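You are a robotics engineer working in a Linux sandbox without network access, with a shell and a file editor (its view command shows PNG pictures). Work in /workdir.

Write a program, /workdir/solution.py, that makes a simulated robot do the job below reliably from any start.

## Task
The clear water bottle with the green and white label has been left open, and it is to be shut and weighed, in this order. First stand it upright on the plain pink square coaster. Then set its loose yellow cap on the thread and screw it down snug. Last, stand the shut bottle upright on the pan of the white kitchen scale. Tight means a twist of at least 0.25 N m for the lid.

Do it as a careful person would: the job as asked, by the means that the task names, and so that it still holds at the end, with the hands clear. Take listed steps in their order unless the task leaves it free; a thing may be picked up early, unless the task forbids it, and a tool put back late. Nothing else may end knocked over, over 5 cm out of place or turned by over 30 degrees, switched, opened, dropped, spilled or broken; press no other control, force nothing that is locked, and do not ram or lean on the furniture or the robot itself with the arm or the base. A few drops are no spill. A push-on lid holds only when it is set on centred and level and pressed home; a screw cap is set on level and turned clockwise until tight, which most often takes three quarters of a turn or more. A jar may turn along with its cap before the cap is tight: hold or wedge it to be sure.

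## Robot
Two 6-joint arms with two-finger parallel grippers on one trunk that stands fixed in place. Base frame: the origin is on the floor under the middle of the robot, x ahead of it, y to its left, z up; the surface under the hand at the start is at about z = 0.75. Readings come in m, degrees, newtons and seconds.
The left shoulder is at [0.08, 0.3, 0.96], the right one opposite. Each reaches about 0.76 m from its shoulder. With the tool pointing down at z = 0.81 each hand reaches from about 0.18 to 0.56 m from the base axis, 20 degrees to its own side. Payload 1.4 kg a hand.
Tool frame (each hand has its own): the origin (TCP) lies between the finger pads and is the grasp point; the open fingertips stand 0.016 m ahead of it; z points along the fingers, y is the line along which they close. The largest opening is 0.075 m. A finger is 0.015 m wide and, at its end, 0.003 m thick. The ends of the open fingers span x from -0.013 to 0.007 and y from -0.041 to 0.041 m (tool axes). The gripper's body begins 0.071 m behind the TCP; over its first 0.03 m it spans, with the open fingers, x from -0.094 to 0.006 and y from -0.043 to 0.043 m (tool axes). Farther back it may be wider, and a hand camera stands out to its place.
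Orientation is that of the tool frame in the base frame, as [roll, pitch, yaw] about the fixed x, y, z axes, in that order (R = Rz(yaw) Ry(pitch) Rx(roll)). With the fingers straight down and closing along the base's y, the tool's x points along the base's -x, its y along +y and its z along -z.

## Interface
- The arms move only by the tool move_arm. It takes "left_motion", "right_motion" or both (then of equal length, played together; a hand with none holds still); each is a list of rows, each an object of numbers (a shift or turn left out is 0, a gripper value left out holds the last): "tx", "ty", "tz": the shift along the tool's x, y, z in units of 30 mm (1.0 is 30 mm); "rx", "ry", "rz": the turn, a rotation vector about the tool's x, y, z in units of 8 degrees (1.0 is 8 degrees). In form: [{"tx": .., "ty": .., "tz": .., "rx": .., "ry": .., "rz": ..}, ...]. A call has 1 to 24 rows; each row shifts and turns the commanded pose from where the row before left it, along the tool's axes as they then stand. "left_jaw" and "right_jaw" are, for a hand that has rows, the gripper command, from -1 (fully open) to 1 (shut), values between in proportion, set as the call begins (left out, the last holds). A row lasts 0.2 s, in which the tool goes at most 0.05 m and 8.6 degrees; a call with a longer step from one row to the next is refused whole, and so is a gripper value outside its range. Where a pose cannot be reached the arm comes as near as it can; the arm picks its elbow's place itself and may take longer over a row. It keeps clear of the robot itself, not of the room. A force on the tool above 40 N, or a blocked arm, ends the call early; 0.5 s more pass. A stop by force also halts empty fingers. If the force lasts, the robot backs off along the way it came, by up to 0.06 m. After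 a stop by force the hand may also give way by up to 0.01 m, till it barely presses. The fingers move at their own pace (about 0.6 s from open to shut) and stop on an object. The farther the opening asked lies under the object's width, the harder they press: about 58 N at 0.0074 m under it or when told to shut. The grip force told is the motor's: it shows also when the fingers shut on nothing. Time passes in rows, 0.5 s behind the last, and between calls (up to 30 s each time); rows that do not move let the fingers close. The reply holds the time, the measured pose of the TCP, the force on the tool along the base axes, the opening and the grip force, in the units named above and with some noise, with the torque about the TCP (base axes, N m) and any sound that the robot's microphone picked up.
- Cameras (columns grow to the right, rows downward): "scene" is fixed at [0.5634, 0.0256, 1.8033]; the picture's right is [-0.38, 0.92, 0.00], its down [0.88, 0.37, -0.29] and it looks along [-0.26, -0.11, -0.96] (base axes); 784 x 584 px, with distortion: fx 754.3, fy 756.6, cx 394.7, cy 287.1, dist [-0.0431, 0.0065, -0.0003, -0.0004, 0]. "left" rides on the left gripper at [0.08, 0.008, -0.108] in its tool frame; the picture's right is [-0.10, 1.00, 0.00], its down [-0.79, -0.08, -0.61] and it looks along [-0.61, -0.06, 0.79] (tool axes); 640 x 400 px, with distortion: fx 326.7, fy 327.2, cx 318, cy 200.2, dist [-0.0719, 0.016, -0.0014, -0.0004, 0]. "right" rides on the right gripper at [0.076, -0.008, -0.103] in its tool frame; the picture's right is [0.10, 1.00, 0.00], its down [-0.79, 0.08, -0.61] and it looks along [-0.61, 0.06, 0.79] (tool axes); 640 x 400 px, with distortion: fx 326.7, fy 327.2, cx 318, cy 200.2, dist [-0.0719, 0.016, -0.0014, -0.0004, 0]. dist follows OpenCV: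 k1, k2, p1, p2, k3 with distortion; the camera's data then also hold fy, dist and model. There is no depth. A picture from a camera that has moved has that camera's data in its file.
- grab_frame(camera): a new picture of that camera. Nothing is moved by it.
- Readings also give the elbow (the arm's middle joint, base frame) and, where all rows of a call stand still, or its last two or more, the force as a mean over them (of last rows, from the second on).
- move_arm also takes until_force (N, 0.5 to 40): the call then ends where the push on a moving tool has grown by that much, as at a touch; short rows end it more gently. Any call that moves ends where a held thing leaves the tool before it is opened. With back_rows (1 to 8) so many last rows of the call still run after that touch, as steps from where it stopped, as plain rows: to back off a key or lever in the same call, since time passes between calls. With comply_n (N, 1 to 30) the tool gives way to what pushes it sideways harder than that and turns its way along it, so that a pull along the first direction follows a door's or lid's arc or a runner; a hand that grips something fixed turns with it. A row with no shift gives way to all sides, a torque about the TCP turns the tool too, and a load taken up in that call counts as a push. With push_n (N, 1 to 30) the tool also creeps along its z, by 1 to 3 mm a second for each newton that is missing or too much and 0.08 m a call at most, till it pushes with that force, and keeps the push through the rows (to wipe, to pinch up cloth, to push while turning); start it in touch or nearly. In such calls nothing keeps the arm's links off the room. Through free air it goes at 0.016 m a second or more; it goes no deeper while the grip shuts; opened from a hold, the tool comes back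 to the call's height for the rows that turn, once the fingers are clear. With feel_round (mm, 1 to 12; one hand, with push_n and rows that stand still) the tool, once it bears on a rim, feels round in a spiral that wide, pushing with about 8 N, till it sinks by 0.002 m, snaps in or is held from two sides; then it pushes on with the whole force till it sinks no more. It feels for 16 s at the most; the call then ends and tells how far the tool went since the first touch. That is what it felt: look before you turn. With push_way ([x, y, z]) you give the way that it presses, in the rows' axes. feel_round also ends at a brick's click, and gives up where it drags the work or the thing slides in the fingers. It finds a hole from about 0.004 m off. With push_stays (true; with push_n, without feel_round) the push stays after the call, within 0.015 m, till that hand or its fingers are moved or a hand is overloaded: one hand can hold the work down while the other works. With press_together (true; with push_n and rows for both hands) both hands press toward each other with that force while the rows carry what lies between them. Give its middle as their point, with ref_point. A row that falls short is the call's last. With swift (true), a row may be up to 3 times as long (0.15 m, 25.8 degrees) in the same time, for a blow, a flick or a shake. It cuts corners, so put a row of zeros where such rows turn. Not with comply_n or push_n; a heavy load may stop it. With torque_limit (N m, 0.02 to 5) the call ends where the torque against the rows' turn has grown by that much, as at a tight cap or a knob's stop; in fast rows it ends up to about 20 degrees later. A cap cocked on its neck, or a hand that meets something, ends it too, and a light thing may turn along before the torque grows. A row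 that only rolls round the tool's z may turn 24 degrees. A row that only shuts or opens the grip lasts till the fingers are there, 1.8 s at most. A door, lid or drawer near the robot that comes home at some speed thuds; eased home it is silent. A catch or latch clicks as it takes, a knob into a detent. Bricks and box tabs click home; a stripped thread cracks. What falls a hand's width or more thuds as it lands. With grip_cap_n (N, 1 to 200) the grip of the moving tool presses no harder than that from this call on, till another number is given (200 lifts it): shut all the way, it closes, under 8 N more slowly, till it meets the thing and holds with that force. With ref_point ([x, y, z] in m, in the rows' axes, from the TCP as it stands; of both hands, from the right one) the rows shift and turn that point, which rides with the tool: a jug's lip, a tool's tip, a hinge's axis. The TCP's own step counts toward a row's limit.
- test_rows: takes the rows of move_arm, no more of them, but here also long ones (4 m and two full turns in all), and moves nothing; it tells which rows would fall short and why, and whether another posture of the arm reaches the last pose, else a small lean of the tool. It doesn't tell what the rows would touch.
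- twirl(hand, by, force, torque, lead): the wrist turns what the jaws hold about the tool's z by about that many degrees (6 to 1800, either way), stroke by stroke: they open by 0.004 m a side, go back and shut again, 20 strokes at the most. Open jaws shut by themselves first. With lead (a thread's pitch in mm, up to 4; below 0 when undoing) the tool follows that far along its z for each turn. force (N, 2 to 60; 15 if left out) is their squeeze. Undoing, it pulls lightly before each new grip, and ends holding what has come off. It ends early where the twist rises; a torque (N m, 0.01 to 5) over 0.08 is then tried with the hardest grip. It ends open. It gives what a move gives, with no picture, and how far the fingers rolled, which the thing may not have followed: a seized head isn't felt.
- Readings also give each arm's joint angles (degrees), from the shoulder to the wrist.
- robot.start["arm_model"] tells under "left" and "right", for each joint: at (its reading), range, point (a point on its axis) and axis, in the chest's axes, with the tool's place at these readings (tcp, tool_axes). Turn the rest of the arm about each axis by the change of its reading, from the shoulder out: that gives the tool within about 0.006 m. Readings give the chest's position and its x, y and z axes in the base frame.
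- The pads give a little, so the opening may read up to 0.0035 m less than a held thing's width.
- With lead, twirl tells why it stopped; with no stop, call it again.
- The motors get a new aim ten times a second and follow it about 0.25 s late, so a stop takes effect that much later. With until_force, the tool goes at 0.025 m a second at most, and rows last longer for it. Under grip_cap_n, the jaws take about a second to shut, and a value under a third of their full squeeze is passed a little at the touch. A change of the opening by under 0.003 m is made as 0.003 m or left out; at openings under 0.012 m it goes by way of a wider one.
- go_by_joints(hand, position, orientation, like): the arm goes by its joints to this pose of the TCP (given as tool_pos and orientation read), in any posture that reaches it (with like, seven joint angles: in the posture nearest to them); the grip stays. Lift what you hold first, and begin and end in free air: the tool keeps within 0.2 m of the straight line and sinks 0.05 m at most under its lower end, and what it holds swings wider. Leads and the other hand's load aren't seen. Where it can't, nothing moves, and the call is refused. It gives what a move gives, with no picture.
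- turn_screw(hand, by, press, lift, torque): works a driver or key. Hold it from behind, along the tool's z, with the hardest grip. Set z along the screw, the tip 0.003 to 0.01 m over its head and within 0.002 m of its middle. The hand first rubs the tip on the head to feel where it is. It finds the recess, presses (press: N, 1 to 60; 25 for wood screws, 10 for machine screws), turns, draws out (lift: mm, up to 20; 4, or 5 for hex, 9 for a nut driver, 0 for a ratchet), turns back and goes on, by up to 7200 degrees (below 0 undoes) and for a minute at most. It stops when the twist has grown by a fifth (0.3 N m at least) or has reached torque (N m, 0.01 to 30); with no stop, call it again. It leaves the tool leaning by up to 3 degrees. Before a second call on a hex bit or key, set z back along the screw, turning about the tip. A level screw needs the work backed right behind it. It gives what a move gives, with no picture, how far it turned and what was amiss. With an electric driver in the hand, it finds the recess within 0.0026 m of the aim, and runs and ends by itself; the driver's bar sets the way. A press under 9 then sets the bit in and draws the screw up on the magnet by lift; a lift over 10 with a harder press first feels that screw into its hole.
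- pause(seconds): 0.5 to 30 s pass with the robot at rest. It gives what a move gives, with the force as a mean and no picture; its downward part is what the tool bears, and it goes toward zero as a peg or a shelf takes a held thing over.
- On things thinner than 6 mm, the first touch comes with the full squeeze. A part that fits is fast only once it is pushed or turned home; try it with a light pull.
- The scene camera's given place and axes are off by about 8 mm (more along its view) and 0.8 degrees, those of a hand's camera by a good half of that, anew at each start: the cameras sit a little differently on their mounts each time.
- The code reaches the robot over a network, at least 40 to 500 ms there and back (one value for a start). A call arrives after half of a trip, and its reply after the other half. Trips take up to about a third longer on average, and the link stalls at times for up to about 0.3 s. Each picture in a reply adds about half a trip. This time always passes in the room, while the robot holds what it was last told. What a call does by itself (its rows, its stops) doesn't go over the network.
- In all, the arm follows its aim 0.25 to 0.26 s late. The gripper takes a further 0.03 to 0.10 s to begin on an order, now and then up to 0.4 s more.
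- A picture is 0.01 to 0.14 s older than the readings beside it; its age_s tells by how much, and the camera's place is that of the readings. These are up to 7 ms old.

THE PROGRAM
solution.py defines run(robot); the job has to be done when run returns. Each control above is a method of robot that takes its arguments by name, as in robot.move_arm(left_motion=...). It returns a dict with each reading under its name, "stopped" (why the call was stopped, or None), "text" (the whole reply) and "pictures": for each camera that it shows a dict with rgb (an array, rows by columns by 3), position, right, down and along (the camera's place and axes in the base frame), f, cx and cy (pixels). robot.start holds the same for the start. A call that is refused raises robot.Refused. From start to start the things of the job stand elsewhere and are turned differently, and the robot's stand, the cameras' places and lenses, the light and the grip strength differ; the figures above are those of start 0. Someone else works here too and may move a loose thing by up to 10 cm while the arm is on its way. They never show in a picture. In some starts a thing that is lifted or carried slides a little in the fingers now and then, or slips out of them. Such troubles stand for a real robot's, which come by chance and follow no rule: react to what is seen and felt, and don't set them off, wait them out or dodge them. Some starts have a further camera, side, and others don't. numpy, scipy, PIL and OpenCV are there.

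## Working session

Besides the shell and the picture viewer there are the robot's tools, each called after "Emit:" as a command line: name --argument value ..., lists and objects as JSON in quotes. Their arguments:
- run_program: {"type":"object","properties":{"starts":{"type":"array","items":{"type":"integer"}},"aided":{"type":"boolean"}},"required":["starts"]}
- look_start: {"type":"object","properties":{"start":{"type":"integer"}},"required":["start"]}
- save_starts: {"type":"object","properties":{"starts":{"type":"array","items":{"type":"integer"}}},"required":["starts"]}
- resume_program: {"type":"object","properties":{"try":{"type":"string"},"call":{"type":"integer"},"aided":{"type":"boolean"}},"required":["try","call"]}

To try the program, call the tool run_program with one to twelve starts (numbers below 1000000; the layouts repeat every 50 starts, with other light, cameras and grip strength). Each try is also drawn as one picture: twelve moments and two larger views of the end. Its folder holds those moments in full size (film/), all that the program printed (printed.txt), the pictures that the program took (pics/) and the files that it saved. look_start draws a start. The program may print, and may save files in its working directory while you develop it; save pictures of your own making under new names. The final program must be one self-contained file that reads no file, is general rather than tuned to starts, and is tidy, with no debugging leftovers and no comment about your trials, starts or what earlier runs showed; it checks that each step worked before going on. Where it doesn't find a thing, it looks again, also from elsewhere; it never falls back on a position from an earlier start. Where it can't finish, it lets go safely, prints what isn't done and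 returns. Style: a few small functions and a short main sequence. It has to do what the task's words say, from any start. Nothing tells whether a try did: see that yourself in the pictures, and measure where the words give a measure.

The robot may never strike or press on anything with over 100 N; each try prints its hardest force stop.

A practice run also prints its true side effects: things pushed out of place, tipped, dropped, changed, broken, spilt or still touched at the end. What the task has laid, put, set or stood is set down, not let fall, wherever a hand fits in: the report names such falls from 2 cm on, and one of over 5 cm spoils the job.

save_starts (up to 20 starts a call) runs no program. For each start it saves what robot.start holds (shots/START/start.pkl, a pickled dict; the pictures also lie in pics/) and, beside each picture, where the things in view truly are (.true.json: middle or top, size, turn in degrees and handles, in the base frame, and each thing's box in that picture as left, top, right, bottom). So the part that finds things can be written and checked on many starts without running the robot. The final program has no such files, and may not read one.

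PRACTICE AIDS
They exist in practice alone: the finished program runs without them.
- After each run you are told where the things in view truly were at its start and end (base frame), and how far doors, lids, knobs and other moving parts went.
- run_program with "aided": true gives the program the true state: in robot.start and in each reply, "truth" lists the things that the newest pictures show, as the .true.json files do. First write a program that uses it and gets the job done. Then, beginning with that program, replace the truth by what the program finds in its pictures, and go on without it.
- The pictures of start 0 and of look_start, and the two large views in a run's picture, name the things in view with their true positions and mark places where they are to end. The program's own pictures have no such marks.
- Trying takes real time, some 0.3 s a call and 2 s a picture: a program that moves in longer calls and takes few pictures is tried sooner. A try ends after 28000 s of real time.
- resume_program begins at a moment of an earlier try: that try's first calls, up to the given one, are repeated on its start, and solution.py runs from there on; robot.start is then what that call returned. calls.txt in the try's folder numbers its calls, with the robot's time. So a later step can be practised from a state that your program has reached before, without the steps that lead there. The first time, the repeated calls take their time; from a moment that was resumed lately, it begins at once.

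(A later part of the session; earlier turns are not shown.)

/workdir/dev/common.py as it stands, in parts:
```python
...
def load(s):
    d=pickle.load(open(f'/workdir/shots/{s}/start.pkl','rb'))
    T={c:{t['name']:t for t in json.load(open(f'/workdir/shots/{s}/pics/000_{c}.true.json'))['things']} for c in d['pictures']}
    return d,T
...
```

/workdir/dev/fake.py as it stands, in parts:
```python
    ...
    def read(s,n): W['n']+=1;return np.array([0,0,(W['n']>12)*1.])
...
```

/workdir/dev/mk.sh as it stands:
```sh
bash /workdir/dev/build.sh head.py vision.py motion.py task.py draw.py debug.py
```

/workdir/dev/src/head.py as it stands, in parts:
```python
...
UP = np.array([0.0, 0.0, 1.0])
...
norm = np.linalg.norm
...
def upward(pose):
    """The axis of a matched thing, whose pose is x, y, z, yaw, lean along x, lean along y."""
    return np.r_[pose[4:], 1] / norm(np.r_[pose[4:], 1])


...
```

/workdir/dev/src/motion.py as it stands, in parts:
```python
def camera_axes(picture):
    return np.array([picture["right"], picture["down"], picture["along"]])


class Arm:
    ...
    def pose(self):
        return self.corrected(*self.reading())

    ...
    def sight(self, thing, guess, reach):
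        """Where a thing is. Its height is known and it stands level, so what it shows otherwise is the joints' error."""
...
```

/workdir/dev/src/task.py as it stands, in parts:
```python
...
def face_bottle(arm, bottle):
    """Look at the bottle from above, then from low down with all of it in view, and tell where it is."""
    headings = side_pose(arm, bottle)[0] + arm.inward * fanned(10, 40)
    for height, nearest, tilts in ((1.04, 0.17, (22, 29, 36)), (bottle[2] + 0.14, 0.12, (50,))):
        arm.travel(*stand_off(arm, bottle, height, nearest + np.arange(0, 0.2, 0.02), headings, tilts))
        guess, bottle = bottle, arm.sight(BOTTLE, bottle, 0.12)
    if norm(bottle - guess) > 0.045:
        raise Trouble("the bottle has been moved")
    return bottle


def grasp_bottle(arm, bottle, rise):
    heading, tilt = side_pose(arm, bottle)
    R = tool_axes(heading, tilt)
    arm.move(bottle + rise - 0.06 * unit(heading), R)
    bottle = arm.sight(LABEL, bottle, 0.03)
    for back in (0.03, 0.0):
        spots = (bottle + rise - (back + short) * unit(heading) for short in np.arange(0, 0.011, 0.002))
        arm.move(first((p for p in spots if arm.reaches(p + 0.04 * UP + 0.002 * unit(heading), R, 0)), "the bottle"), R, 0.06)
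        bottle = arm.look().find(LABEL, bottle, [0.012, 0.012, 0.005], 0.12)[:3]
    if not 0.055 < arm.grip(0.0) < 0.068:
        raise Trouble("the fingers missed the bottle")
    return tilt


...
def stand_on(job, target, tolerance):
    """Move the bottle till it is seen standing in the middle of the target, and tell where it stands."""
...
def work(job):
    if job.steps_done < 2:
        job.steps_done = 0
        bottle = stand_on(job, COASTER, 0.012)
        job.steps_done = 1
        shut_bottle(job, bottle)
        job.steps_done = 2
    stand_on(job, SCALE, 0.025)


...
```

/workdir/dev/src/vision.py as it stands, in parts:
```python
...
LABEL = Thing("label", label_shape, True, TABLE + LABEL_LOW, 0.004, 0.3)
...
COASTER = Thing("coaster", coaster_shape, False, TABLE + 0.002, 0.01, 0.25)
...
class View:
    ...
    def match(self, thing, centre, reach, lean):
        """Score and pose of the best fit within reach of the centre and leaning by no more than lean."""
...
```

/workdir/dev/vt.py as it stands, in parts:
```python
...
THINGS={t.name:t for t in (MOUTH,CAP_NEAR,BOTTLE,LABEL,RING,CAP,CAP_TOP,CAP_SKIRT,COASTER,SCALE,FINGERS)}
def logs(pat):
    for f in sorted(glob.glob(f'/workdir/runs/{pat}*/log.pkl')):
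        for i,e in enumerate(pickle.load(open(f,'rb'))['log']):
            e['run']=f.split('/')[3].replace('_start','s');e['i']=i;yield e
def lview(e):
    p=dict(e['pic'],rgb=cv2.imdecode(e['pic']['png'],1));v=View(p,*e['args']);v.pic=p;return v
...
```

```bash
cd /workdir/dev; cat fake.py; grep -v '^ *[lr] t' ../runs/029_start1/printed.txt | tr -s ' ' | sed -n '5,28p' | cut -c1-140
```

```text
"""Kinematic dry run over the layouts: vision returns the truth, the arms follow exactly."""
import sys;sys.path.insert(0,'/workdir/dev')
from vt import *
import io,contextlib,traceback
src=open('/workdir/dev/src/task.py').read();exec(src)
RETRIES=1;true_miss=true_offset=lambda *a:0
def dry(n,jit):
    T=start_truth(n);rb=Fake(n);job=Job(rb);rng=np.random.default_rng(n+int(jit*1e4))
    J=lambda:np.r_[rng.uniform(-1,1,2)*jit,0]
    W=dict(b=np.r_[T['water bottle']['centre'][:2],BOTTLE.height]+J(),cap=np.array(T['lid']['centre'])+J(),held=None,n=0)
    P={COASTER:np.r_[T['pink pulp coaster']['centre'][:2],COASTER.height]+J(),SCALE:np.r_[T['kitchen scale pan']['top'][:2],SCALE.height]+J()}
    def send(s,rows,**o):
        if W['held']: W['b']=W['held'].aim()[0]-LABEL_TO_GRIP
    Arm.send=send;Arm.pose=lambda s:s.aim()
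    Arm.park=lambda s:s.travel(np.array([0.26,-0.5*s.inward,1.04]),-10*s.inward,27)
    def grip(s,gap,force=25):
        side=s.aim()[1][2,2]>-.45
        if side: W['held']=None if gap else s
        return gap or (.061 if side else .031)
    Arm.grip=grip;Arm.sight=lambda s,t,g,r:g
    def read(s,n): W['n']+=1;return np.array([0,0,(W['n']>12)*1.])
    Arm.read=read
    class V:
        def find(s,t,c,r,l=0): return np.r_[c,0,0,0]
        def match(s,t,c,r,l=0): return 0,0
    Arm.look=lambda s:V()
    G=globals();G['fixed_view']=lambda *a:V();G['check_cap']=lambda j:0;G['follow']=lambda *a:True
    G['survey']=lambda job,t,*a:W['cap'] if t is CAP else P[t]
    G['bottle_from_above']=lambda j,v,g,r:W['b'];G['label_in_hand']=lambda a:W['b']
    def c2r(arm,w,b,neck):
        p,R=arm.aim();return neck-(p+R@[.007,0,.016]+.002*unit(arm.heading())+.004*UP)
    G['cap_to_ring']=c2r
    try:
        with contextlib.redirect_stdout(io.StringIO()):
            job.left.park();job.right.park();work(job)
    except Exception as e: return f"{n} {e} "+'>'.join(f.name for f in traceback.extract_tb(e.__traceback__)[1:])+f" b{W['b'][:2]*100} cap{W['cap'][:2]*100}"
if __name__=='__main__':
    from multiprocessing import Pool
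    with Pool(2) as Q:
        for jit in map(float,sys.argv[1:]): print('jitter',jit);print('\n'.join(r for r in Q.starmap(dry,[(n,jit) for n in range(40)]) if r))
 4 sc bottle_from_above mouth 0.36 d[88. 91.7 0. ] lean[0. 0.] err[-23. 1.7 0.5] tilt 0
MISS [-192. 3.9] [-203. 5.]
 5 ri face_bottle bottle 0.42 d[39.2 21.6 16.6] lean[ 2.3 -1.1] err[16.2 23.3 17.1] tilt 0
 6 ri face_bottle bottle 0.50 d[-27.2 -19.1 -20.3] lean[1.2 0.4] err[-15.8 -7.8 -19.8] tilt 0
 7 ri grasp_bottle label 0.30 d[-10.5 -9.5 19.1] lean[7.7 8. ] err[-15.7 -11.9 19.6] tilt 0
 8 ri grasp_bottle label 0.43 d[5.7 5.9 5. ] lean[ 6. -5.5] err[-15.5 -8.5 5.5] tilt 0
 9 ri grasp_bottle label 0.49 d[ 7.6 10.1 4.4] lean[2.8 5.7] err[-7.9 1.6 9.9] tilt 0
 10 ri label_in_hand label 0.64 d[11. 7.2 13.6] lean[-2.6 -3.2] err[-5.4 1.3 10.7] tilt 0
 11 ri label_in_hand label 0.63 d[10.3 6.5 13. ] lean[-1.7 -2.7] err[-5.6 1.9 15. ] tilt 1
 12 sc bottle_from_above mouth 0.33 d[-28. 0.1 -0. ] lean[0. 0.] err[-33.6 2. 10. ] tilt 1
 13 sc follow coaster 0.73 d[-0.1 0. 0. ] lean[0. 0.] err[-12.1 0.7 1. ] tilt 0
WAY [-179.4 5.6] shift [-28. 0.1] true [-201. 7.]
 14 ri label_in_hand label 0.54 d[10.1 7.3 13.8] lean[2.1 5.2] err[-6.2 3.3 15.5] tilt 1
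 15 sc bottle_from_above mouth 0.39 d[ 6.5 -1.9 0. ] lean[0. 0.] err[-27.8 1.6 10.5] tilt 1
 16 sc follow coaster 0.73 d[ 0.2 -0.3 0. ] lean[0. 0.] err[-11.8 0.4 1. ] tilt 0
WAY [-74.2 4. ] shift [-21.5 -1.7] true [-90. 5.]
 17 ri label_in_hand label 0.53 d[10.8 9.2 14.4] lean[0.4 4.6] err[-6.2 4.3 15.3] tilt 1
 18 sc bottle_from_above mouth 0.41 d[ 3.6 -3.2 -0. ] lean[0. 0.] err[-24.2 -0.6 10.3] tilt 1
 19 sc follow coaster 0.43 d[-5.7 3.2 0. ] lean[0. 0.] err[-17.7 3.8 1. ] tilt 0
WAY [-3.8 1.3] shift [-18. -4.9] true [-16. 0.]
 20 ri label_in_hand label 0.52 d[10.8 9.3 14.4] lean[0. 4.6] err[-6.2 4.3 15.4] tilt 1
 21 sc follow coaster 0.55 d[ 4.7 -1. 0. ] lean[0. 0.] err[-7.3 -0.3 1. ] tilt 0
 22 sc bottle_from_above mouth 0.45 d[13.9 0.8 0. ] lean[0. 0.] err[-16.1 -0.5 0.5] tilt 0
MISS [-13.9 -0.8] [-18. -2.]
```

```bash
cd /workdir/dev; sed -i 's/return gap or (.061 if side else .031)/return gap or (.061 if side else .031)/; s/def read(s,n): W\[.n.\]+=1;return np.array(\[0,0,(W\[.n.\]>12)\*1.\])/def read(s,n): W["n"]+=1;return .031 if n=="finger_gap" else np.array([0,0,(W["n"]>12)*1.])/; s/+.002\*unit(arm.heading())+.004\*UP/+.003*unit(arm.heading())+.002*UP/' fake.py; python3 fake.py 0.015 | tail -3; python3 pick.py 029s1:5,6,7,8,9,10; head -3 ../runs/029_start1/printed.txt
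```

```text
jitter 0.015

  0 le find_lens fingertips 0.59 d[-3.8  3.4 -3.3] lean[0. 0.] 
  1 ri find_lens fingertips 0.60 d[-6.2 -3.6  5.2] lean[0. 0.] 
     l t2 lag [-0.1 -0.1  0.1] [ 0. -0. -0.] gap 74.9 tz -0.01 [('wat', 0.856, 0, -51.0), ('lid', 0.756, 0, -90.0)]
```

View /tmp/m.png

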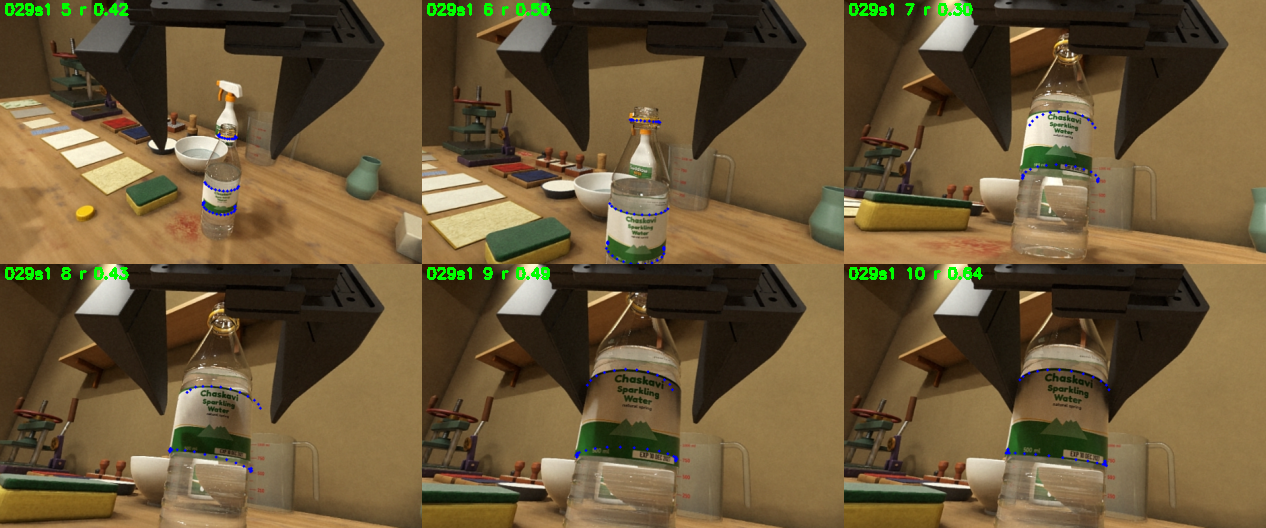

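```bash
cd /workdir/dev; cat > /tmp/a.py <<'E'
import sys;sys.path.insert(0,'/workdir/dev')
from vt import *
from multiprocessing import Pool
cv2.setNumThreads(1)
np.set_printoptions(precision=0,suppress=True,linewidth=200)
def f(e):
    v=lview(e);s,p=v.match(LABEL,e['centre'],np.array([.05,.05,.035]),.14)
    return e['run'],e['i'],round(float(e['score']),2),round(float(s),2),(p-e['pose'])[:3]*1e3,(p[:3]-e['centre'])*1e3
L=[e for p in('029','027') for e in logs(p) if e['fn']=='grasp_bottle' and e['reach'][2]>.02]
with Pool(2) as P:
    R=P.map(f,L)
print(len(R))
for r in R:
    if abs(r[2]-r[3])>.02 or norm(r[4])>2 or abs(r[5][2])>12: print(*r)
E
time python3 /tmp/a.py
```

```text
35
029s0 48 0.59 0.61 [-0. -0. -0.] [4. 3. 8.]
029s1 7 0.3 0.64 [16. 15. 12.] [ 5.  6. 31.]
real	0m11.011s
user	0m20.785s
sys	0m0.406s
```

```bash
cd /workdir/dev; cat > raw.py <<'E'
import sys;sys.path.insert(0,'/workdir/dev')
from vt import *
np.set_printoptions(precision=0,suppress=True,linewidth=200)
for pre in sys.argv[1:]:
  last=None
  for e in logs(pre):
    if e['cam']=='right' and e['fn'] in('face_bottle','grasp_bottle') and e['reach'][2]>.02:
        v=lview(e);pose=e['pose']
        if e['score']<.35: s,pose=v.match(THINGS[e['thing']],e['centre'],np.array([.05,.05,.04]),.14)
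        A0=camera_axes(e['pic']);p1,A1=e['args'];M=A0.T@A1   # corrected -> raw
        raw=e['pic']['position']+M@(pose[:3]-p1);up=M@upward(pose)
        t=np.array(e['T']['water bottle']['centre'])-.045*UP
        ray=(pose[:3]-p1)*[1,1,0];d=norm(ray);ray/=d
        if last!=e['run']: print();print(e['run'],end=' ');last=e['run']
        print(f"[{e['i']} z{(raw-t)[2]*1e3:.0f} p{np.degrees(up@ray):.0f}>{(pose[:3]-t)[2]*1e3:.0f}]",end='')
print()
E
python3 raw.py 029 027; python3 - <<'E'
import pickle,numpy as np
np.set_printoptions(precision=0,suppress=True)
D=pickle.load(open('/workdir/runs/029_start1/log.pkl','rb'))
for i in (5,6,7,26,25,76,75,77): e=D['log'][i];print(i,e['fn'],np.array(e['rd']['right_joint angles']),np.array(e['rd']['right_tool_pos'])*1e3)
E
```

```text
029s0 [5 z-19 p7>-11][6 z13 p-2>24][7 z26 p-6>7][25 z-14 p6>-22][26 z15 p-3>21][48 z30 p-8>9][61 z-10 p5>-23][62 z16 p-3>17][63 z29 p-7>4]
029s1 [5 z16 p1>17][6 z-4 p-1>-20][7 z31 p-7>32][25 z1 p3>-8][26 z22 p-4>17][54 z31 p-8>7][75 z2 p3>-21][76 z23 p-4>15][77 z29 p-6>2]
029s18 [5 z-12 p7>-4][6 z9 p-1>18][7 z21 p-4>8][28 z-19 p7>-28][29 z10 p-3>25][45 z-16 p5>-20][46 z10 p-3>22][73 z23 p-7>9][87 z-16 p7>-28][88 z10 p-1>20][89 z21 p-5>4]
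029s3 [5 z-9 p7>-17][6 z7 p-0>22][7 z2 p-4>4][30 z-5 p6>-18][31 z9 p-1>20][55 z6 p-6>6][69 z55 p5>38][72 z-1 p5>-18][73 z9 p-1>13][74 z4 p-4>1]
029s4 [5 z-26 p8>-22][6 z-13 p2>14][7 z-13 p0>3][23 z-24 p7>-13][24 z-13 p2>13][35 z-24 p7>-12][36 z-13 p2>14][68 z-11 p-2>4][93 z-22 p6>-13][94 z-13 p2>9][95 z-12 p-1>1]
029s5 [5 z-4 p8>-13][6 z18 p-2>27][7 z14 p-4>4][25 z1 p6>-22][26 z20 p-3>23][128 z19 p-7>7][142 z8 p3>-19][143 z20 p-2>14][144 z16 p-5>1]
027s18 [5 z-11 p6>-3][6 z9 p-2>18][7 z20 p-4>6][28 z-17 p6>-25][29 z10 p-3>23][38 z-17 p7>-21][39 z10 p-3>24][48 z-20 p7>-25][49 z10 p-2>26]
027s2 [5 z-7 p7>-15][6 z7 p0>14][7 z9 p-4>5][28 z-8 p7>-17][29 z9 p-0>18][50 z12 p-5>7][64 z-3 p5>-15][65 z8 p0>10][66 z9 p-3>2]
027s25 [5 z-2 p6>-11][6 z15 p-3>21][7 z14 p-5>6][25 z5 p5>-17][26 z17 p-3>14][102 z19 p-8>8][132 z7 p3>-17][133 z17 p-2>10][134 z16 p-5>2]
027s37 [5 z-12 p6>-8][6 z13 p-2>21][7 z22 p-6>6][14 z-9 p4>-21][15 z13 p-2>18][16 z22 p-6>6][34 z-6 p5>-18][35 z17 p-2>18][61 z28 p-8>8][75 z-2 p3>-18][76 z17 p-3>12][77 z26 p-6>4][85 z0 p2>-16][86 z17 p-3>9][87 z26 p-6>4]
027s4 [5 z-26 p8>-23][6 z-14 p2>14][7 z-13 p-0>3][23 z-24 p7>-13][24 z-13 p2>14][33 z-25 p8>-13][34 z-13 p2>14][43 z-24 p7>-11][44 z-13 p2>13]
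027s9 [5 z-8 p4>-11][6 z1 p-0>11][7 z2 p-5>5][31 z-3 p3>-10][32 z5 p-1>11][53 z10 p-9>9][66 z-1 p3>-14][67 z5 p-1>5][68 z5 p-6>2][76 z-0 p3>-11][77 z4 p-1>5][78 z5 p-6>3]
5 face_bottle [31. 40.  0. 41. 64. 90.  0.] [ 510.  -26. 1036.]
6 face_bottle [30. 47.  0. 64. 21. 88.  2.] [588.  12. 920.]
7 grasp_bottle [ 30.  54.   0.  89. -39.  89.   2.] [621.  28. 850.]
26 face_bottle [ 40.  13.   0. 111.   5.  88.   1.] [417.  13. 942.]
25 face_bottle [41. 16.  0. 72. 69. 89.  2.] [ 351.  -40. 1046.]
76 face_bottle [ 41.  14.   0. 112.   4.  89.   2.] [417.  15. 940.]
75 face_bottle [41. 16.  0. 70. 68. 88.  2.] [ 357.  -31. 1053.]
77 grasp_bottle [ 40.  33.   0. 132. -64.  89.   2.] [446.  36. 872.]
```

```bash
cd /workdir/dev; python3 - <<'E'
s=open('src/task.py').read()
s=s.replace("(bottle[2] + 0.14, 0.12, (50,))","(bottle[2] + 0.135, 0.135, (50,))")
s=s.replace("bottle = arm.sight(LABEL, bottle, 0.03)","bottle = arm.sight(LABEL, bottle, 0.06)")
s=s.replace("stand_on(job, COASTER, 0.012)","stand_on(job, COASTER, 0.01)")
open('src/task.py','w').write(s)
E
bash mk.sh; python3 fake.py 0.015 | tail -3
```

```text
jitter 0.015
```

Emit:
run_program --starts '[7,8,10,11,12,14,15,16]' --aided true

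```text
start 7: the program ran to its end; ended at 352 s after 227 calls; force stops 0; side effects: none; picture: runs/030_start7/film.png
truly, at the start (base frame, m): water bottle middle [0.71, -0.134, 0.856], turned -20.0 degrees; pink pulp coaster middle [0.421, 0.075, 0.751], turned 168.0 degrees; kitchen scale pan top [0.498, -0.235, 0.768], turned -90.0 degrees; kitchen scale tare button middle [0.394, -0.29, 0.769], slid to -0.0 (shut 0.0, open 0.002); kitchen scale middle [0.48, -0.235, 0.759], turned -90.0 degrees; lid middle [0.48, 0.235, 0.756], turned -90.0 degrees; pink cards in an open sleeve middle [0.42, -0.55, 0.751], turned -90.0 degrees; rough cream art board middle [0.655, 0.26, 0.751], turned -88.0 degrees; blank art board middle [0.66, 0.41, 0.751], turned -92.0 degrees; sponge middle [0.65, 0.115, 0.766]; blue wave gift box lid middle [0.64, -0.59, 0.779], turned -88.0 degrees; blank art board middle [0.66, 0.56, 0.751], turned -87.0 degrees; blue wave gift box middle [0.64, -0.59, 0.77], turned -88.0 degrees
truly, at the end (base frame, m): water bottle middle [0.501, -0.232, 0.874], turned -32.0 degrees; pink pulp coaster middle [0.421, 0.075, 0.751], turned 168.0 degrees; kitchen scale pan top [0.498, -0.235, 0.768], turned -90.0 degrees; pink cards in an open sleeve middle [0.42, -0.55, 0.751], turned -90.0 degrees; lid middle [0.501, -0.232, 0.978], turned -34.0 degrees; kitchen scale tare button middle [0.394, -0.29, 0.769], slid to -0.0 (shut 0.0, open 0.002); kitchen scale middle [0.48, -0.235, 0.759], turned -90.0 degrees
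truly, parts that move: kitchen scale tare button slides from 0 (shut) to 2 (open) mm: -0 at the start, -0 to -0 on the way, -0 at the end; sealer arm turns from -28 (shut) to 0 (open) degrees: -28 at the start, -28 to -28 on the way, -28 at the end; middle bench drawer slides from 0 (shut) to 360 (open) mm: 0 at the start, 0 to 0 on the way, 0 at the end
1  0.3] gap 59.0 tz -0.04 [('wat', 0.877, 0, -32.0), ('lid', 0.98, 0, -34.0)]
     r t342 lag [-2.6 -0.7 -3.5] [-0.2  0.7  0.3] gap 74.9 tz 0.01 [('wat', 0.874, 0, -32.0), ('lid', 0.978, 0, -34.0)]
109 sc follow scale 0.68 d[-0.  0.  0.] lean[0. 0.] err[12.7  4.   0. ] tilt None
110 sc bottle_from_above cap 0.61 d[ 0.   0.6 -0. ] lean[0. 0.] err[ 9.8  1.6 -2. ] tilt 0
MISS [-0.  -0.6] [-3. -3.]
                                                                                                                                                                                                                                                                                                                                                                                                                                                                                                                                                                                                                                                                                                                                                                                                                                                                                                                                                                                                                                                                                                                                                                                                                                                                                                                                                                                                                                                                                                                                                                                                                                                                                                            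                                                                                                                                                                                                                                                                                                                                                                                                                                                                        .

start 8: the program ran to its end; ended at 275 s after 200 calls; force stops 0; side effects: none; picture: runs/030_start8/film.png
truly, at the start (base frame, m): water bottle middle [0.487, 0.069, 0.856], turned 58.0 degrees; pink pulp coaster middle [0.472, 0.192, 0.751], turned 105.0 degrees; kitchen scale pan top [0.498, -0.143, 0.768], turned -90.0 degrees; kitchen scale tare button middle [0.394, -0.198, 0.769], slid to -0.0 (shut 0.0, open 0.002); lid middle [0.48, 0.327, 0.756], turned -90.0 degrees; kitchen scale middle [0.48, -0.143, 0.759], turned -90.0 degrees; pink cards in an open sleeve middle [0.42, -0.5, 0.751], turned -90.0 degrees; rough cream art board middle [0.655, 0.31, 0.751], turned -88.0 degrees; sponge middle [0.65, 0.165, 0.766]; blank art board middle [0.66, 0.46, 0.751], turned -92.0 degrees; blue wave gift box lid middle [0.64, -0.54, 0.779], turned -88.0 degrees; blue wave gift box middle [0.64, -0.54, 0.77], turned -88.0 degrees; blank art board middle [0.66, 0.61, 0.751], turned -87.0 degrees
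truly, at the end (base frame, m): water bottle middle [0.505, -0.139, 0.874], turned 38.0 degrees; pink pulp coaster middle [0.472, 0.192, 0.751], turned 105.0 degrees; kitchen scale pan top [0.498, -0.143, 0.768], turned -90.0 degrees; pink cards in an open sleeve middle [0.42, -0.5, 0.751], turned -90.0 degrees; kitchen scale tare button middle [0.394, -0.198, 0.769], slid to -0.0 (shut 0.0, open 0.002); lid middle [0.505, -0.139, 0.978], turned -38.0 degrees
truly, parts that move: kitchen scale tare button slides from 0 (shut) to 2 (open) mm: -0 at the start, -0 to -0 on the way, -0 at the end
 0.1 -0. ] gap 60.2 tz -0.07 [('wat', 0.875, 3, 37.0), ('lid', 0.979, 3, -38.0)]
     r t264 lag [-0.2 -0.7 -2.3] [-0.1  0.2  0.2] gap 75.1 tz -0.06 [('wat', 0.875, 1, 38.0), ('lid', 0.978, 1, -38.0)]
105 sc follow scale 0.72 d[0. 0. 0.] lean[0. 0.] err[-6.3  2.1  0. ] tilt None
106 sc bottle_from_above cap 0.65 d[ 9.2  1.7 -0. ] lean[0. 0.] err[-4.1 -0.3 -2. ] tilt 0
MISS [-9.2 -1.7] [-7. -4.]
                                                                                                                                                                                                                                                                                                                                                                                                                                                                                                                                                                                                                                                                                                                                                                                                                                                                                                                                                                                                                                                                                                                                                                                                                                                                                                                                                                                                                                                    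                                                                                                                                                                                                                                                                                                                                                                                                                                                                                                                                                                                                                                                                                                                                .

start 10: the program ran to its end; ended at 126 s after 88 calls; force stops 0; side effects: spilled 8 ml or g; something was spilt; water bottle was let fall 2 cm into its place; picture: runs/030_start10/film.png
truly, at the start (base frame, m): water bottle middle [0.549, -0.079, 0.856], turned 147.0 degrees; pink pulp coaster middle [0.509, 0.098, 0.751], turned -146.0 degrees; kitchen scale pan top [0.551, -0.25, 0.768], turned -90.0 degrees; kitchen scale tare button middle [0.447, -0.305, 0.769], slid to -0.0 (shut 0.0, open 0.002); kitchen scale middle [0.533, -0.25, 0.759], turned -90.0 degrees; lid middle [0.533, 0.22, 0.756], turned -90.0 degrees; pink cards in an open sleeve middle [0.42, -0.5, 0.751], turned -90.0 degrees; rough cream art board middle [0.655, 0.31, 0.751], turned -88.0 degrees; sponge middle [0.65, 0.165, 0.766]; blank art board middle [0.66, 0.46, 0.751], turned -92.0 degrees; blue wave gift box lid middle [0.64, -0.54, 0.779], turned -88.0 degrees; blue wave gift box middle [0.64, -0.54, 0.77], turned -88.0 degrees; blank art board middle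 [0.66, 0.61, 0.751], turned -87.0 degrees
truly, at the end (base frame, m): water bottle middle [0.527, -0.046, 0.856], turned 130.0 degrees; pink pulp coaster middle [0.509, 0.098, 0.751], turned -146.0 degrees; kitchen scale pan top [0.551, -0.25, 0.768], turned -90.0 degrees; pink cards in an open sleeve middle [0.42, -0.5, 0.751], turned -90.0 degrees; kitchen scale tare button middle [0.447, -0.305, 0.769], slid to -0.0 (shut 0.0, open 0.002)
truly, parts that move: kitchen scale tare button slides from 0 (shut) to 2 (open) mm: -0 at the start, -0 to -0 on the way, -0 at the end
gap 75.0 tz -0.03 [('wat', 0.857, 0, 130.0), ('lid', 0.756, 0, -90.0)]
     r t114 lag [ 0.2 -0.5 -0.3] [-0.   0.1 -0.1] gap 74.8 tz 0.02 [('wat', 0.856, 0, 130.0), ('lid', 0.756, 0, -90.0)]
     r t119 lag [-0.1  1.4  0.9] [0.2 0.3 0.3] gap 74.8 tz 0.0 [('wat', 0.856, 0, 130.0), ('lid', 0.756, 0, -90.0)]
Not done: stand the bottle on the coaster, screw the cap on, stand the bottle on the scale
                                                                                                                                                                                                                                                                                                                                                                                                                                                                                                                                                                                                                                                                                                                                                                                                                                                                                                                                                                                                                                                                                                                                                                                                                                                                                                                                                                                                                                                                 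                                                                                                                                                                                                                                                                                                                                                                                                                                                                                                                                                                                                                                                                                                                   .

start 11: the program ran to its end; ended at 323 s after 193 calls; force stops 0; side effects: none; picture: runs/030_start11/film.png
truly, at the start (base frame, m): water bottle middle [0.582, -0.067, 0.856], turned 115.0 degrees; pink pulp coaster middle [0.355, 0.022, 0.751], turned -147.0 degrees; kitchen scale pan top [0.437, -0.25, 0.768], turned -90.0 degrees; kitchen scale tare button middle [0.333, -0.305, 0.769], slid to -0.0 (shut 0.0, open 0.002); kitchen scale middle [0.419, -0.25, 0.759], turned -90.0 degrees; lid middle [0.419, 0.22, 0.756], turned -90.0 degrees; pink cards in an open sleeve middle [0.42, -0.5, 0.751], turned -90.0 degrees; rough cream art board middle [0.655, 0.31, 0.751], turned -88.0 degrees; sponge middle [0.65, 0.165, 0.766]; blank art board middle [0.66, 0.46, 0.751], turned -92.0 degrees; blue wave gift box lid middle [0.64, -0.54, 0.779], turned -88.0 degrees; blue wave gift box middle [0.64, -0.54, 0.77], turned -88.0 degrees; blank art board middle [0.66, 0.61, 0.751], turned -87.0 degrees
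truly, at the end (base frame, m): water bottle middle [0.435, -0.248, 0.874], turned 133.0 degrees; pink pulp coaster middle [0.355, 0.022, 0.751], turned -147.0 degrees; kitchen scale pan top [0.437, -0.25, 0.768], turned -90.0 degrees; lid middle [0.435, -0.248, 0.978], turned -9.0 degrees; pink cards in an open sleeve middle [0.42, -0.5, 0.751], turned -90.0 degrees; kitchen scale tare button middle [0.333, -0.305, 0.769], slid to -0.0 (shut 0.0, open 0.002); kitchen scale middle [0.419, -0.25, 0.759], turned -90.0 degrees; blue wave gift box lid middle [0.64, -0.54, 0.779], turned -88.0 degrees
truly, parts that move: kitchen scale tare button slides from 0 (shut) to 2 (open) mm: -0 at the start, -0 to -0 on the way, -0 at the end; right bench drawer slides from 0 (shut) to 360 (open) mm: 0 at the start, 0 to 0 on the way, 0 at the end; middle bench drawer slides from 0 (shut) to 360 (open) mm: 0 at the start, 0 to 0 on the way, 0 at the end
1] gap 61.5 tz 0.05 [('wat', 0.876, 1, 133.0), ('lid', 0.979, 1, -9.0)]
     r t311 lag [-1.5 -1.3 -2.4] [-0.2  0.3 -0.1] gap 74.5 tz -0.08 [('wat', 0.874, 0, 133.0), ('lid', 0.978, 0, -9.0)]
 89 sc follow scale 0.69 d[-0. -0.  0.] lean[0. 0.] err[-13.5   2.2   0. ] tilt None
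 90 sc bottle_from_above cap 0.61 d[ 0.   0.9 -0. ] lean[0. 0.] err[-11.4   1.1  -2. ] tilt 0
MISS [-0.  -0.9] [ 2. -2.]
                                                                                                                                                                                                                                                                                                                                                                                                                                                                                                                                                                                                                                                                                                                                                                                                                                                                                                                                                                                                                                                                                                                                                                                                                                                                                                                                                                                                                                                                                                                                                                                                                                                                                                                                                                                                                                                                                                                                                                                                                                                                                                                                                                                    .

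start 12: the program ran to its end; ended at 477 s after 361 calls; force stops 0; side effects: none; picture: runs/030_start12/film.png
truly, at the start (base frame, m): water bottle middle [0.429, 0.047, 0.856], turned 163.0 degrees; pink pulp coaster middle [0.45, 0.236, 0.751], turned -91.0 degrees; kitchen scale pan top [0.448, -0.116, 0.768], turned -90.0 degrees; lid middle [0.43, 0.354, 0.756], turned -90.0 degrees; kitchen scale tare button middle [0.344, -0.171, 0.769], slid to -0.0 (shut 0.0, open 0.002); kitchen scale middle [0.43, -0.116, 0.759], turned -90.0 degrees; pink cards in an open sleeve middle [0.37, -0.5, 0.751], turned -90.0 degrees; rough cream art board middle [0.605, 0.31, 0.751], turned -88.0 degrees; middle bench drawer middle [0.478, 0.301, 0.63], slid to 0.0 (shut 0.0, open 0.36); right bench drawer middle [0.478, -0.314, 0.63], slid to 0.0 (shut 0.0, open 0.36); sponge middle [0.6, 0.165, 0.766]; blank art board middle [0.61, 0.46, 0.751], turned -92.0 degrees; blue wave gift box lid middle [0.59, -0.54, 0.779], turned -88.0 degrees; blue wave gift box middle [0.59, -0.54, 0.77], turned -88.0 degrees; blank art board middle [0.61, 0.61, 0.751], turned -87.0 degrees; dish of rice paste middle [0.78, 0.34, 0.761], turned -90.0 degrees
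truly, at the end (base frame, m): water bottle middle [0.447, 0.24, 0.858], turned 175.0 degrees; pink pulp coaster middle [0.45, 0.236, 0.751], turned -91.0 degrees; kitchen scale pan top [0.448, -0.116, 0.768], turned -90.0 degrees; pink cards in an open sleeve middle [0.37, -0.5, 0.751], turned -90.0 degrees; lid middle [0.433, 0.357, 0.756], turned -89.0 degrees; blue wave gift box lid middle [0.59, -0.54, 0.779], turned -88.0 degrees; kitchen scale tare button middle [0.344, -0.171, 0.769], slid to -0.0 (shut 0.0, open 0.002); blue wave gift box middle [0.59, -0.54, 0.77], turned -88.0 degrees; blank art board middle [0.61, 0.46, 0.751], turned -92.0 degrees
truly, parts that move: kitchen scale tare button slides from 0 (shut) to 2 (open) mm: -0 at the start, -0 to -0 on the way, -0 at the end; middle bench drawer slides from 0 (shut) to 360 (open) mm: 0 at the start, 0 to 0 on the way, 0 at the end; right bench drawer slides from 0 (shut) to 360 (open) mm: 0 at the start, 0 to 0 on the way, 0 at the end
.6   0.7 -21.5] true (array([-13. ,   0.3, -20.5]), 1, 2)
Trouble: the cap does not go onto the neck
     l t463 lag [-2.9 -0.7 -2.4] [-0.4  0.3 -0.2] gap 75.0 tz 0.01 [('wat', 0.858, 0, 175.0), ('lid', 0.756, 0, -89.0)]
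     r t470 lag [ 1.5 -3.2 -6.6] [-0.5 -0.2 -0.7] gap 75.0 tz 0.0 [('wat', 0.858, 0, 175.0), ('lid', 0.756, 0, -89.0)]
Not done: screw the cap on, stand the bottle on the scale
                                                                                                                                                                                                                                                                                                                                                                                                                                                                                                                                                                                                                                                                                                                                                                                                                                                                                                                                                                                                                                                                                                                                                                                                                                                                                                                                                                                                                                                                                                                                                                                                                                                                                                                                                                                                                                                                                                                                                                                                                                                                                                                                                                                    .

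start 14: the program ran to its end; ended at 287 s after 194 calls; force stops 0; side effects: none; picture: runs/030_start14/film.png
truly, at the start (base frame, m): water bottle middle [0.623, 0.012, 0.856], turned -174.0 degrees; pink pulp coaster middle [0.463, 0.07, 0.751], turned 127.0 degrees; kitchen scale pan top [0.498, -0.141, 0.768], turned -90.0 degrees; lid middle [0.48, 0.329, 0.756], turned -90.0 degrees; kitchen scale tare button middle [0.394, -0.196, 0.769], slid to -0.0 (shut 0.0, open 0.002); kitchen scale middle [0.48, -0.141, 0.759], turned -90.0 degrees; pink cards in an open sleeve middle [0.42, -0.55, 0.751], turned -90.0 degrees; rough cream art board middle [0.655, 0.26, 0.751], turned -88.0 degrees; blank art board middle [0.66, 0.41, 0.751], turned -92.0 degrees; sponge middle [0.65, 0.115, 0.766]; blue wave gift box lid middle [0.64, -0.59, 0.779], turned -88.0 degrees; blank art board middle [0.66, 0.56, 0.751], turned -87.0 degrees; blue wave gift box middle [0.64, -0.59, 0.77], turned -88.0 degrees; dish of rice paste middle [0.83, 0.29, 0.761], turned -90.0 degrees
truly, at the end (base frame, m): water bottle middle [0.498, -0.145, 0.874], turned 176.0 degrees; pink pulp coaster middle [0.463, 0.07, 0.751], turned 127.0 degrees; kitchen scale pan top [0.498, -0.141, 0.768], turned -90.0 degrees; pink cards in an open sleeve middle [0.42, -0.55, 0.751], turned -90.0 degrees; kitchen scale tare button middle [0.394, -0.196, 0.769], slid to -0.0 (shut 0.0, open 0.002); lid middle [0.498, -0.145, 0.978], turned -32.0 degrees
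truly, parts that move: kitchen scale tare button slides from 0 (shut) to 2 (open) mm: -0 at the start, -0 to -0 on the way, -0 at the end; middle bench drawer slides from 0 (shut) to 360 (open) mm: 0 at the start, 0 to 0 on the way, 0 at the end
  0.3  0.1] gap 61.5 tz 0.03 [('wat', 0.875, 0, 176.0), ('lid', 0.978, 0, -33.0)]
     r t276 lag [-1.9 -0.2 -1.2] [-0.3  0.2  0.3] gap 75.0 tz 0.03 [('wat', 0.874, 0, 176.0), ('lid', 0.978, 0, -32.0)]
 90 sc follow scale 0.71 d[ 0. -0.  0.] lean[0. 0.] err[ 4.8 -5.7  0. ] tilt None
 91 sc bottle_from_above cap 0.65 d[-2.5 -3.8 -0. ] lean[0. 0.] err[ 2.3 -5.5 -2. ] tilt 0
MISS [2.5 3.8] [0. 4.]
                                                                                                                                                                                                                                                                                                                                                                                                                                                                                                                                                                                                                                                                                                                                                                                                                                                                                                                                                                                                                                                                                                                                                                                                                                                                                                                                                                                                                                                                                                                                                                                                                                                                                                                                                                                                                           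                                                                                                                                                                                                                                                                                                                                                         .

start 15: the program ran to its end; ended at 278 s after 193 calls; force stops 0; side effects: none; picture: runs/030_start15/film.png
truly, at the start (base frame, m): water bottle middle [0.678, 0.054, 0.856], turned -146.0 degrees; pink pulp coaster middle [0.486, 0.12, 0.751], turned 163.0 degrees; kitchen scale pan top [0.498, -0.177, 0.768], turned -90.0 degrees; kitchen scale tare button middle [0.394, -0.232, 0.769], slid to -0.0 (shut 0.0, open 0.002); lid middle [0.48, 0.293, 0.756], turned -90.0 degrees; kitchen scale middle [0.48, -0.177, 0.759], turned -90.0 degrees; pink cards in an open sleeve middle [0.42, -0.5, 0.751], turned -90.0 degrees; right bench drawer middle [0.528, -0.314, 0.63], slid to 0.0 (shut 0.0, open 0.36); middle bench drawer middle [0.528, 0.301, 0.63], slid to 0.0 (shut 0.0, open 0.36); rough cream art board middle [0.655, 0.31, 0.751], turned -88.0 degrees; sponge middle [0.65, 0.165, 0.766]; blank art board middle [0.66, 0.46, 0.751], turned -92.0 degrees; blue wave gift box lid middle [0.64, -0.54, 0.779], turned -88.0 degrees; blue wave gift box middle [0.64, -0.54, 0.77], turned -88.0 degrees; blank art board middle [0.66, 0.61, 0.751], turned -87.0 degrees
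truly, at the end (base frame, m): water bottle middle [0.49, -0.174, 0.874], turned -142.0 degrees; pink pulp coaster middle [0.486, 0.12, 0.751], turned 163.0 degrees; kitchen scale pan top [0.498, -0.177, 0.768], turned -90.0 degrees; pink cards in an open sleeve middle [0.42, -0.5, 0.751], turned -90.0 degrees; lid middle [0.49, -0.174, 0.978], turned -14.0 degrees; kitchen scale tare button middle [0.394, -0.232, 0.769], slid to -0.0 (shut 0.0, open 0.002)
truly, parts that move: kitchen scale tare button slides from 0 (shut) to 2 (open) mm: -0 at the start, -0 to -0 on the way, -0 at the end; right bench drawer slides from 0 (shut) to 360 (open) mm: 0 at the start, 0 to 0 on the way, 0 at the end; middle bench drawer slides from 0 (shut) to 360 (open) mm: 0 at the start, 0 to 0 on the way, 0 at the end; water mister trigger turns from 0 (shut) to 20 (open) degrees: -0 at the start, -0 to -0 on the way, -0 at the end
.3] gap 60.0 tz -0.03 [('wat', 0.875, 0, -142.0), ('lid', 0.978, 0, -14.0)]
     r t267 lag [-0.7  0.1 -1. ] [-0.1  0.2 -0.1] gap 74.9 tz 0.03 [('wat', 0.874, 0, -142.0), ('lid', 0.978, 0, -14.0)]
 87 sc follow scale 0.55 d[ 0.7 -1.3  0. ] lean[0. 0.] err[-4.   0.6  0. ] tilt None
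 88 sc bottle_from_above cap 0.60 d[-4.3 -0.7 -0. ] lean[0. 0.] err[-1.1 -1.8 -2. ] tilt 0
MISS [4.3 0.7] [ 8. -3.]
                                                                                                                                                                                                                                                                                                                                                                                                                                                                                                                                                                                                                                                                                                                                                                                                                                                                                                                                                                                                                                                                                                                                                                                                                                                                                                                                                                                                                                                                                                                                                                                                                                                                                                                                                                                                                                                                                                                                                                                                                                                                                                                                                                                    .

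start 16: the program ran to its end; ended at 345 s after 257 calls; force stops 0; side effects: none; picture: runs/030_start16/film.png
truly, at the start (base frame, m): water bottle middle [0.48, -0.028, 0.856], turned -74.0 degrees; pink pulp coaster middle [0.382, 0.178, 0.751], turned -161.0 degrees; kitchen scale pan top [0.463, -0.2, 0.768], turned -90.0 degrees; kitchen scale tare button middle [0.359, -0.255, 0.769], slid to -0.0 (shut 0.0, open 0.002); lid middle [0.445, 0.27, 0.756], turned -90.0 degrees; kitchen scale middle [0.445, -0.2, 0.759], turned -90.0 degrees; pink cards in an open sleeve middle [0.42, -0.45, 0.751], turned -90.0 degrees; right bench drawer middle [0.528, -0.264, 0.63], slid to 0.0 (shut 0.0, open 0.36); middle bench drawer middle [0.528, 0.351, 0.63], slid to 0.0 (shut 0.0, open 0.36); sponge middle [0.65, 0.215, 0.766]; rough cream art board middle [0.655, 0.36, 0.751], turned -88.0 degrees; blue wave gift box lid middle [0.64, -0.49, 0.779], turned -88.0 degrees; blue wave gift box middle [0.64, -0.49, 0.77], turned -88.0 degrees; blank art board middle [0.66, 0.51, 0.751], turned -92.0 degrees
truly, at the end (base frame, m): water bottle middle [0.461, -0.197, 0.874], turned -64.0 degrees; pink pulp coaster middle [0.382, 0.178, 0.751], turned -161.0 degrees; kitchen scale pan top [0.463, -0.2, 0.768], turned -90.0 degrees; pink cards in an open sleeve middle [0.42, -0.45, 0.751], turned -90.0 degrees; lid middle [0.461, -0.197, 0.978], turned 22.0 degrees; kitchen scale tare button middle [0.359, -0.255, 0.769], slid to -0.0 (shut 0.0, open 0.002)
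truly, parts that move: kitchen scale tare button slides from 0 (shut) to 2 (open) mm: -0 at the start, -0 to -0 on the way, -0 at the end; right bench drawer slides from 0 (shut) to 360 (open) mm: 0 at the start, 0 to 0 on the way, 0 at the end; middle bench drawer slides from 0 (shut) to 360 (open) mm: 0 at the start, 0 to 0 on the way, 0 at the end
3] gap 59.8 tz 0.05 [('wat', 0.882, 2, -64.0), ('lid', 0.985, 2, 22.0)]
     r t336 lag [-1.6  0.4 -0.1] [-0.  -0.3  0.3] gap 74.6 tz -0.02 [('wat', 0.874, 0, -64.0), ('lid', 0.978, 0, 22.0)]
123 sc follow scale 0.55 d[-1.6 -0.1  0. ] lean[0. 0.] err[-9.3  1.3  0. ] tilt None
124 sc bottle_from_above cap 0.63 d[-7.4  3.3 -0. ] lean[0. 0.] err[-13.1   1.7  -2. ] tilt 0
MISS [ 7.4 -3.3] [ 2. -3.]
                                                                                                                                                                                                                                                                                                                                                                                                                                                                                                                                                                                                                                                                                                                                                                                                                                                                                                                                                                                                                                                                                                                                                                                                                                                                                                                                                                                                                                                                                                                                                                                                                                                                                                                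                                                                                                                                                                                                                                                                                                                                                                                                                                                                    .
```

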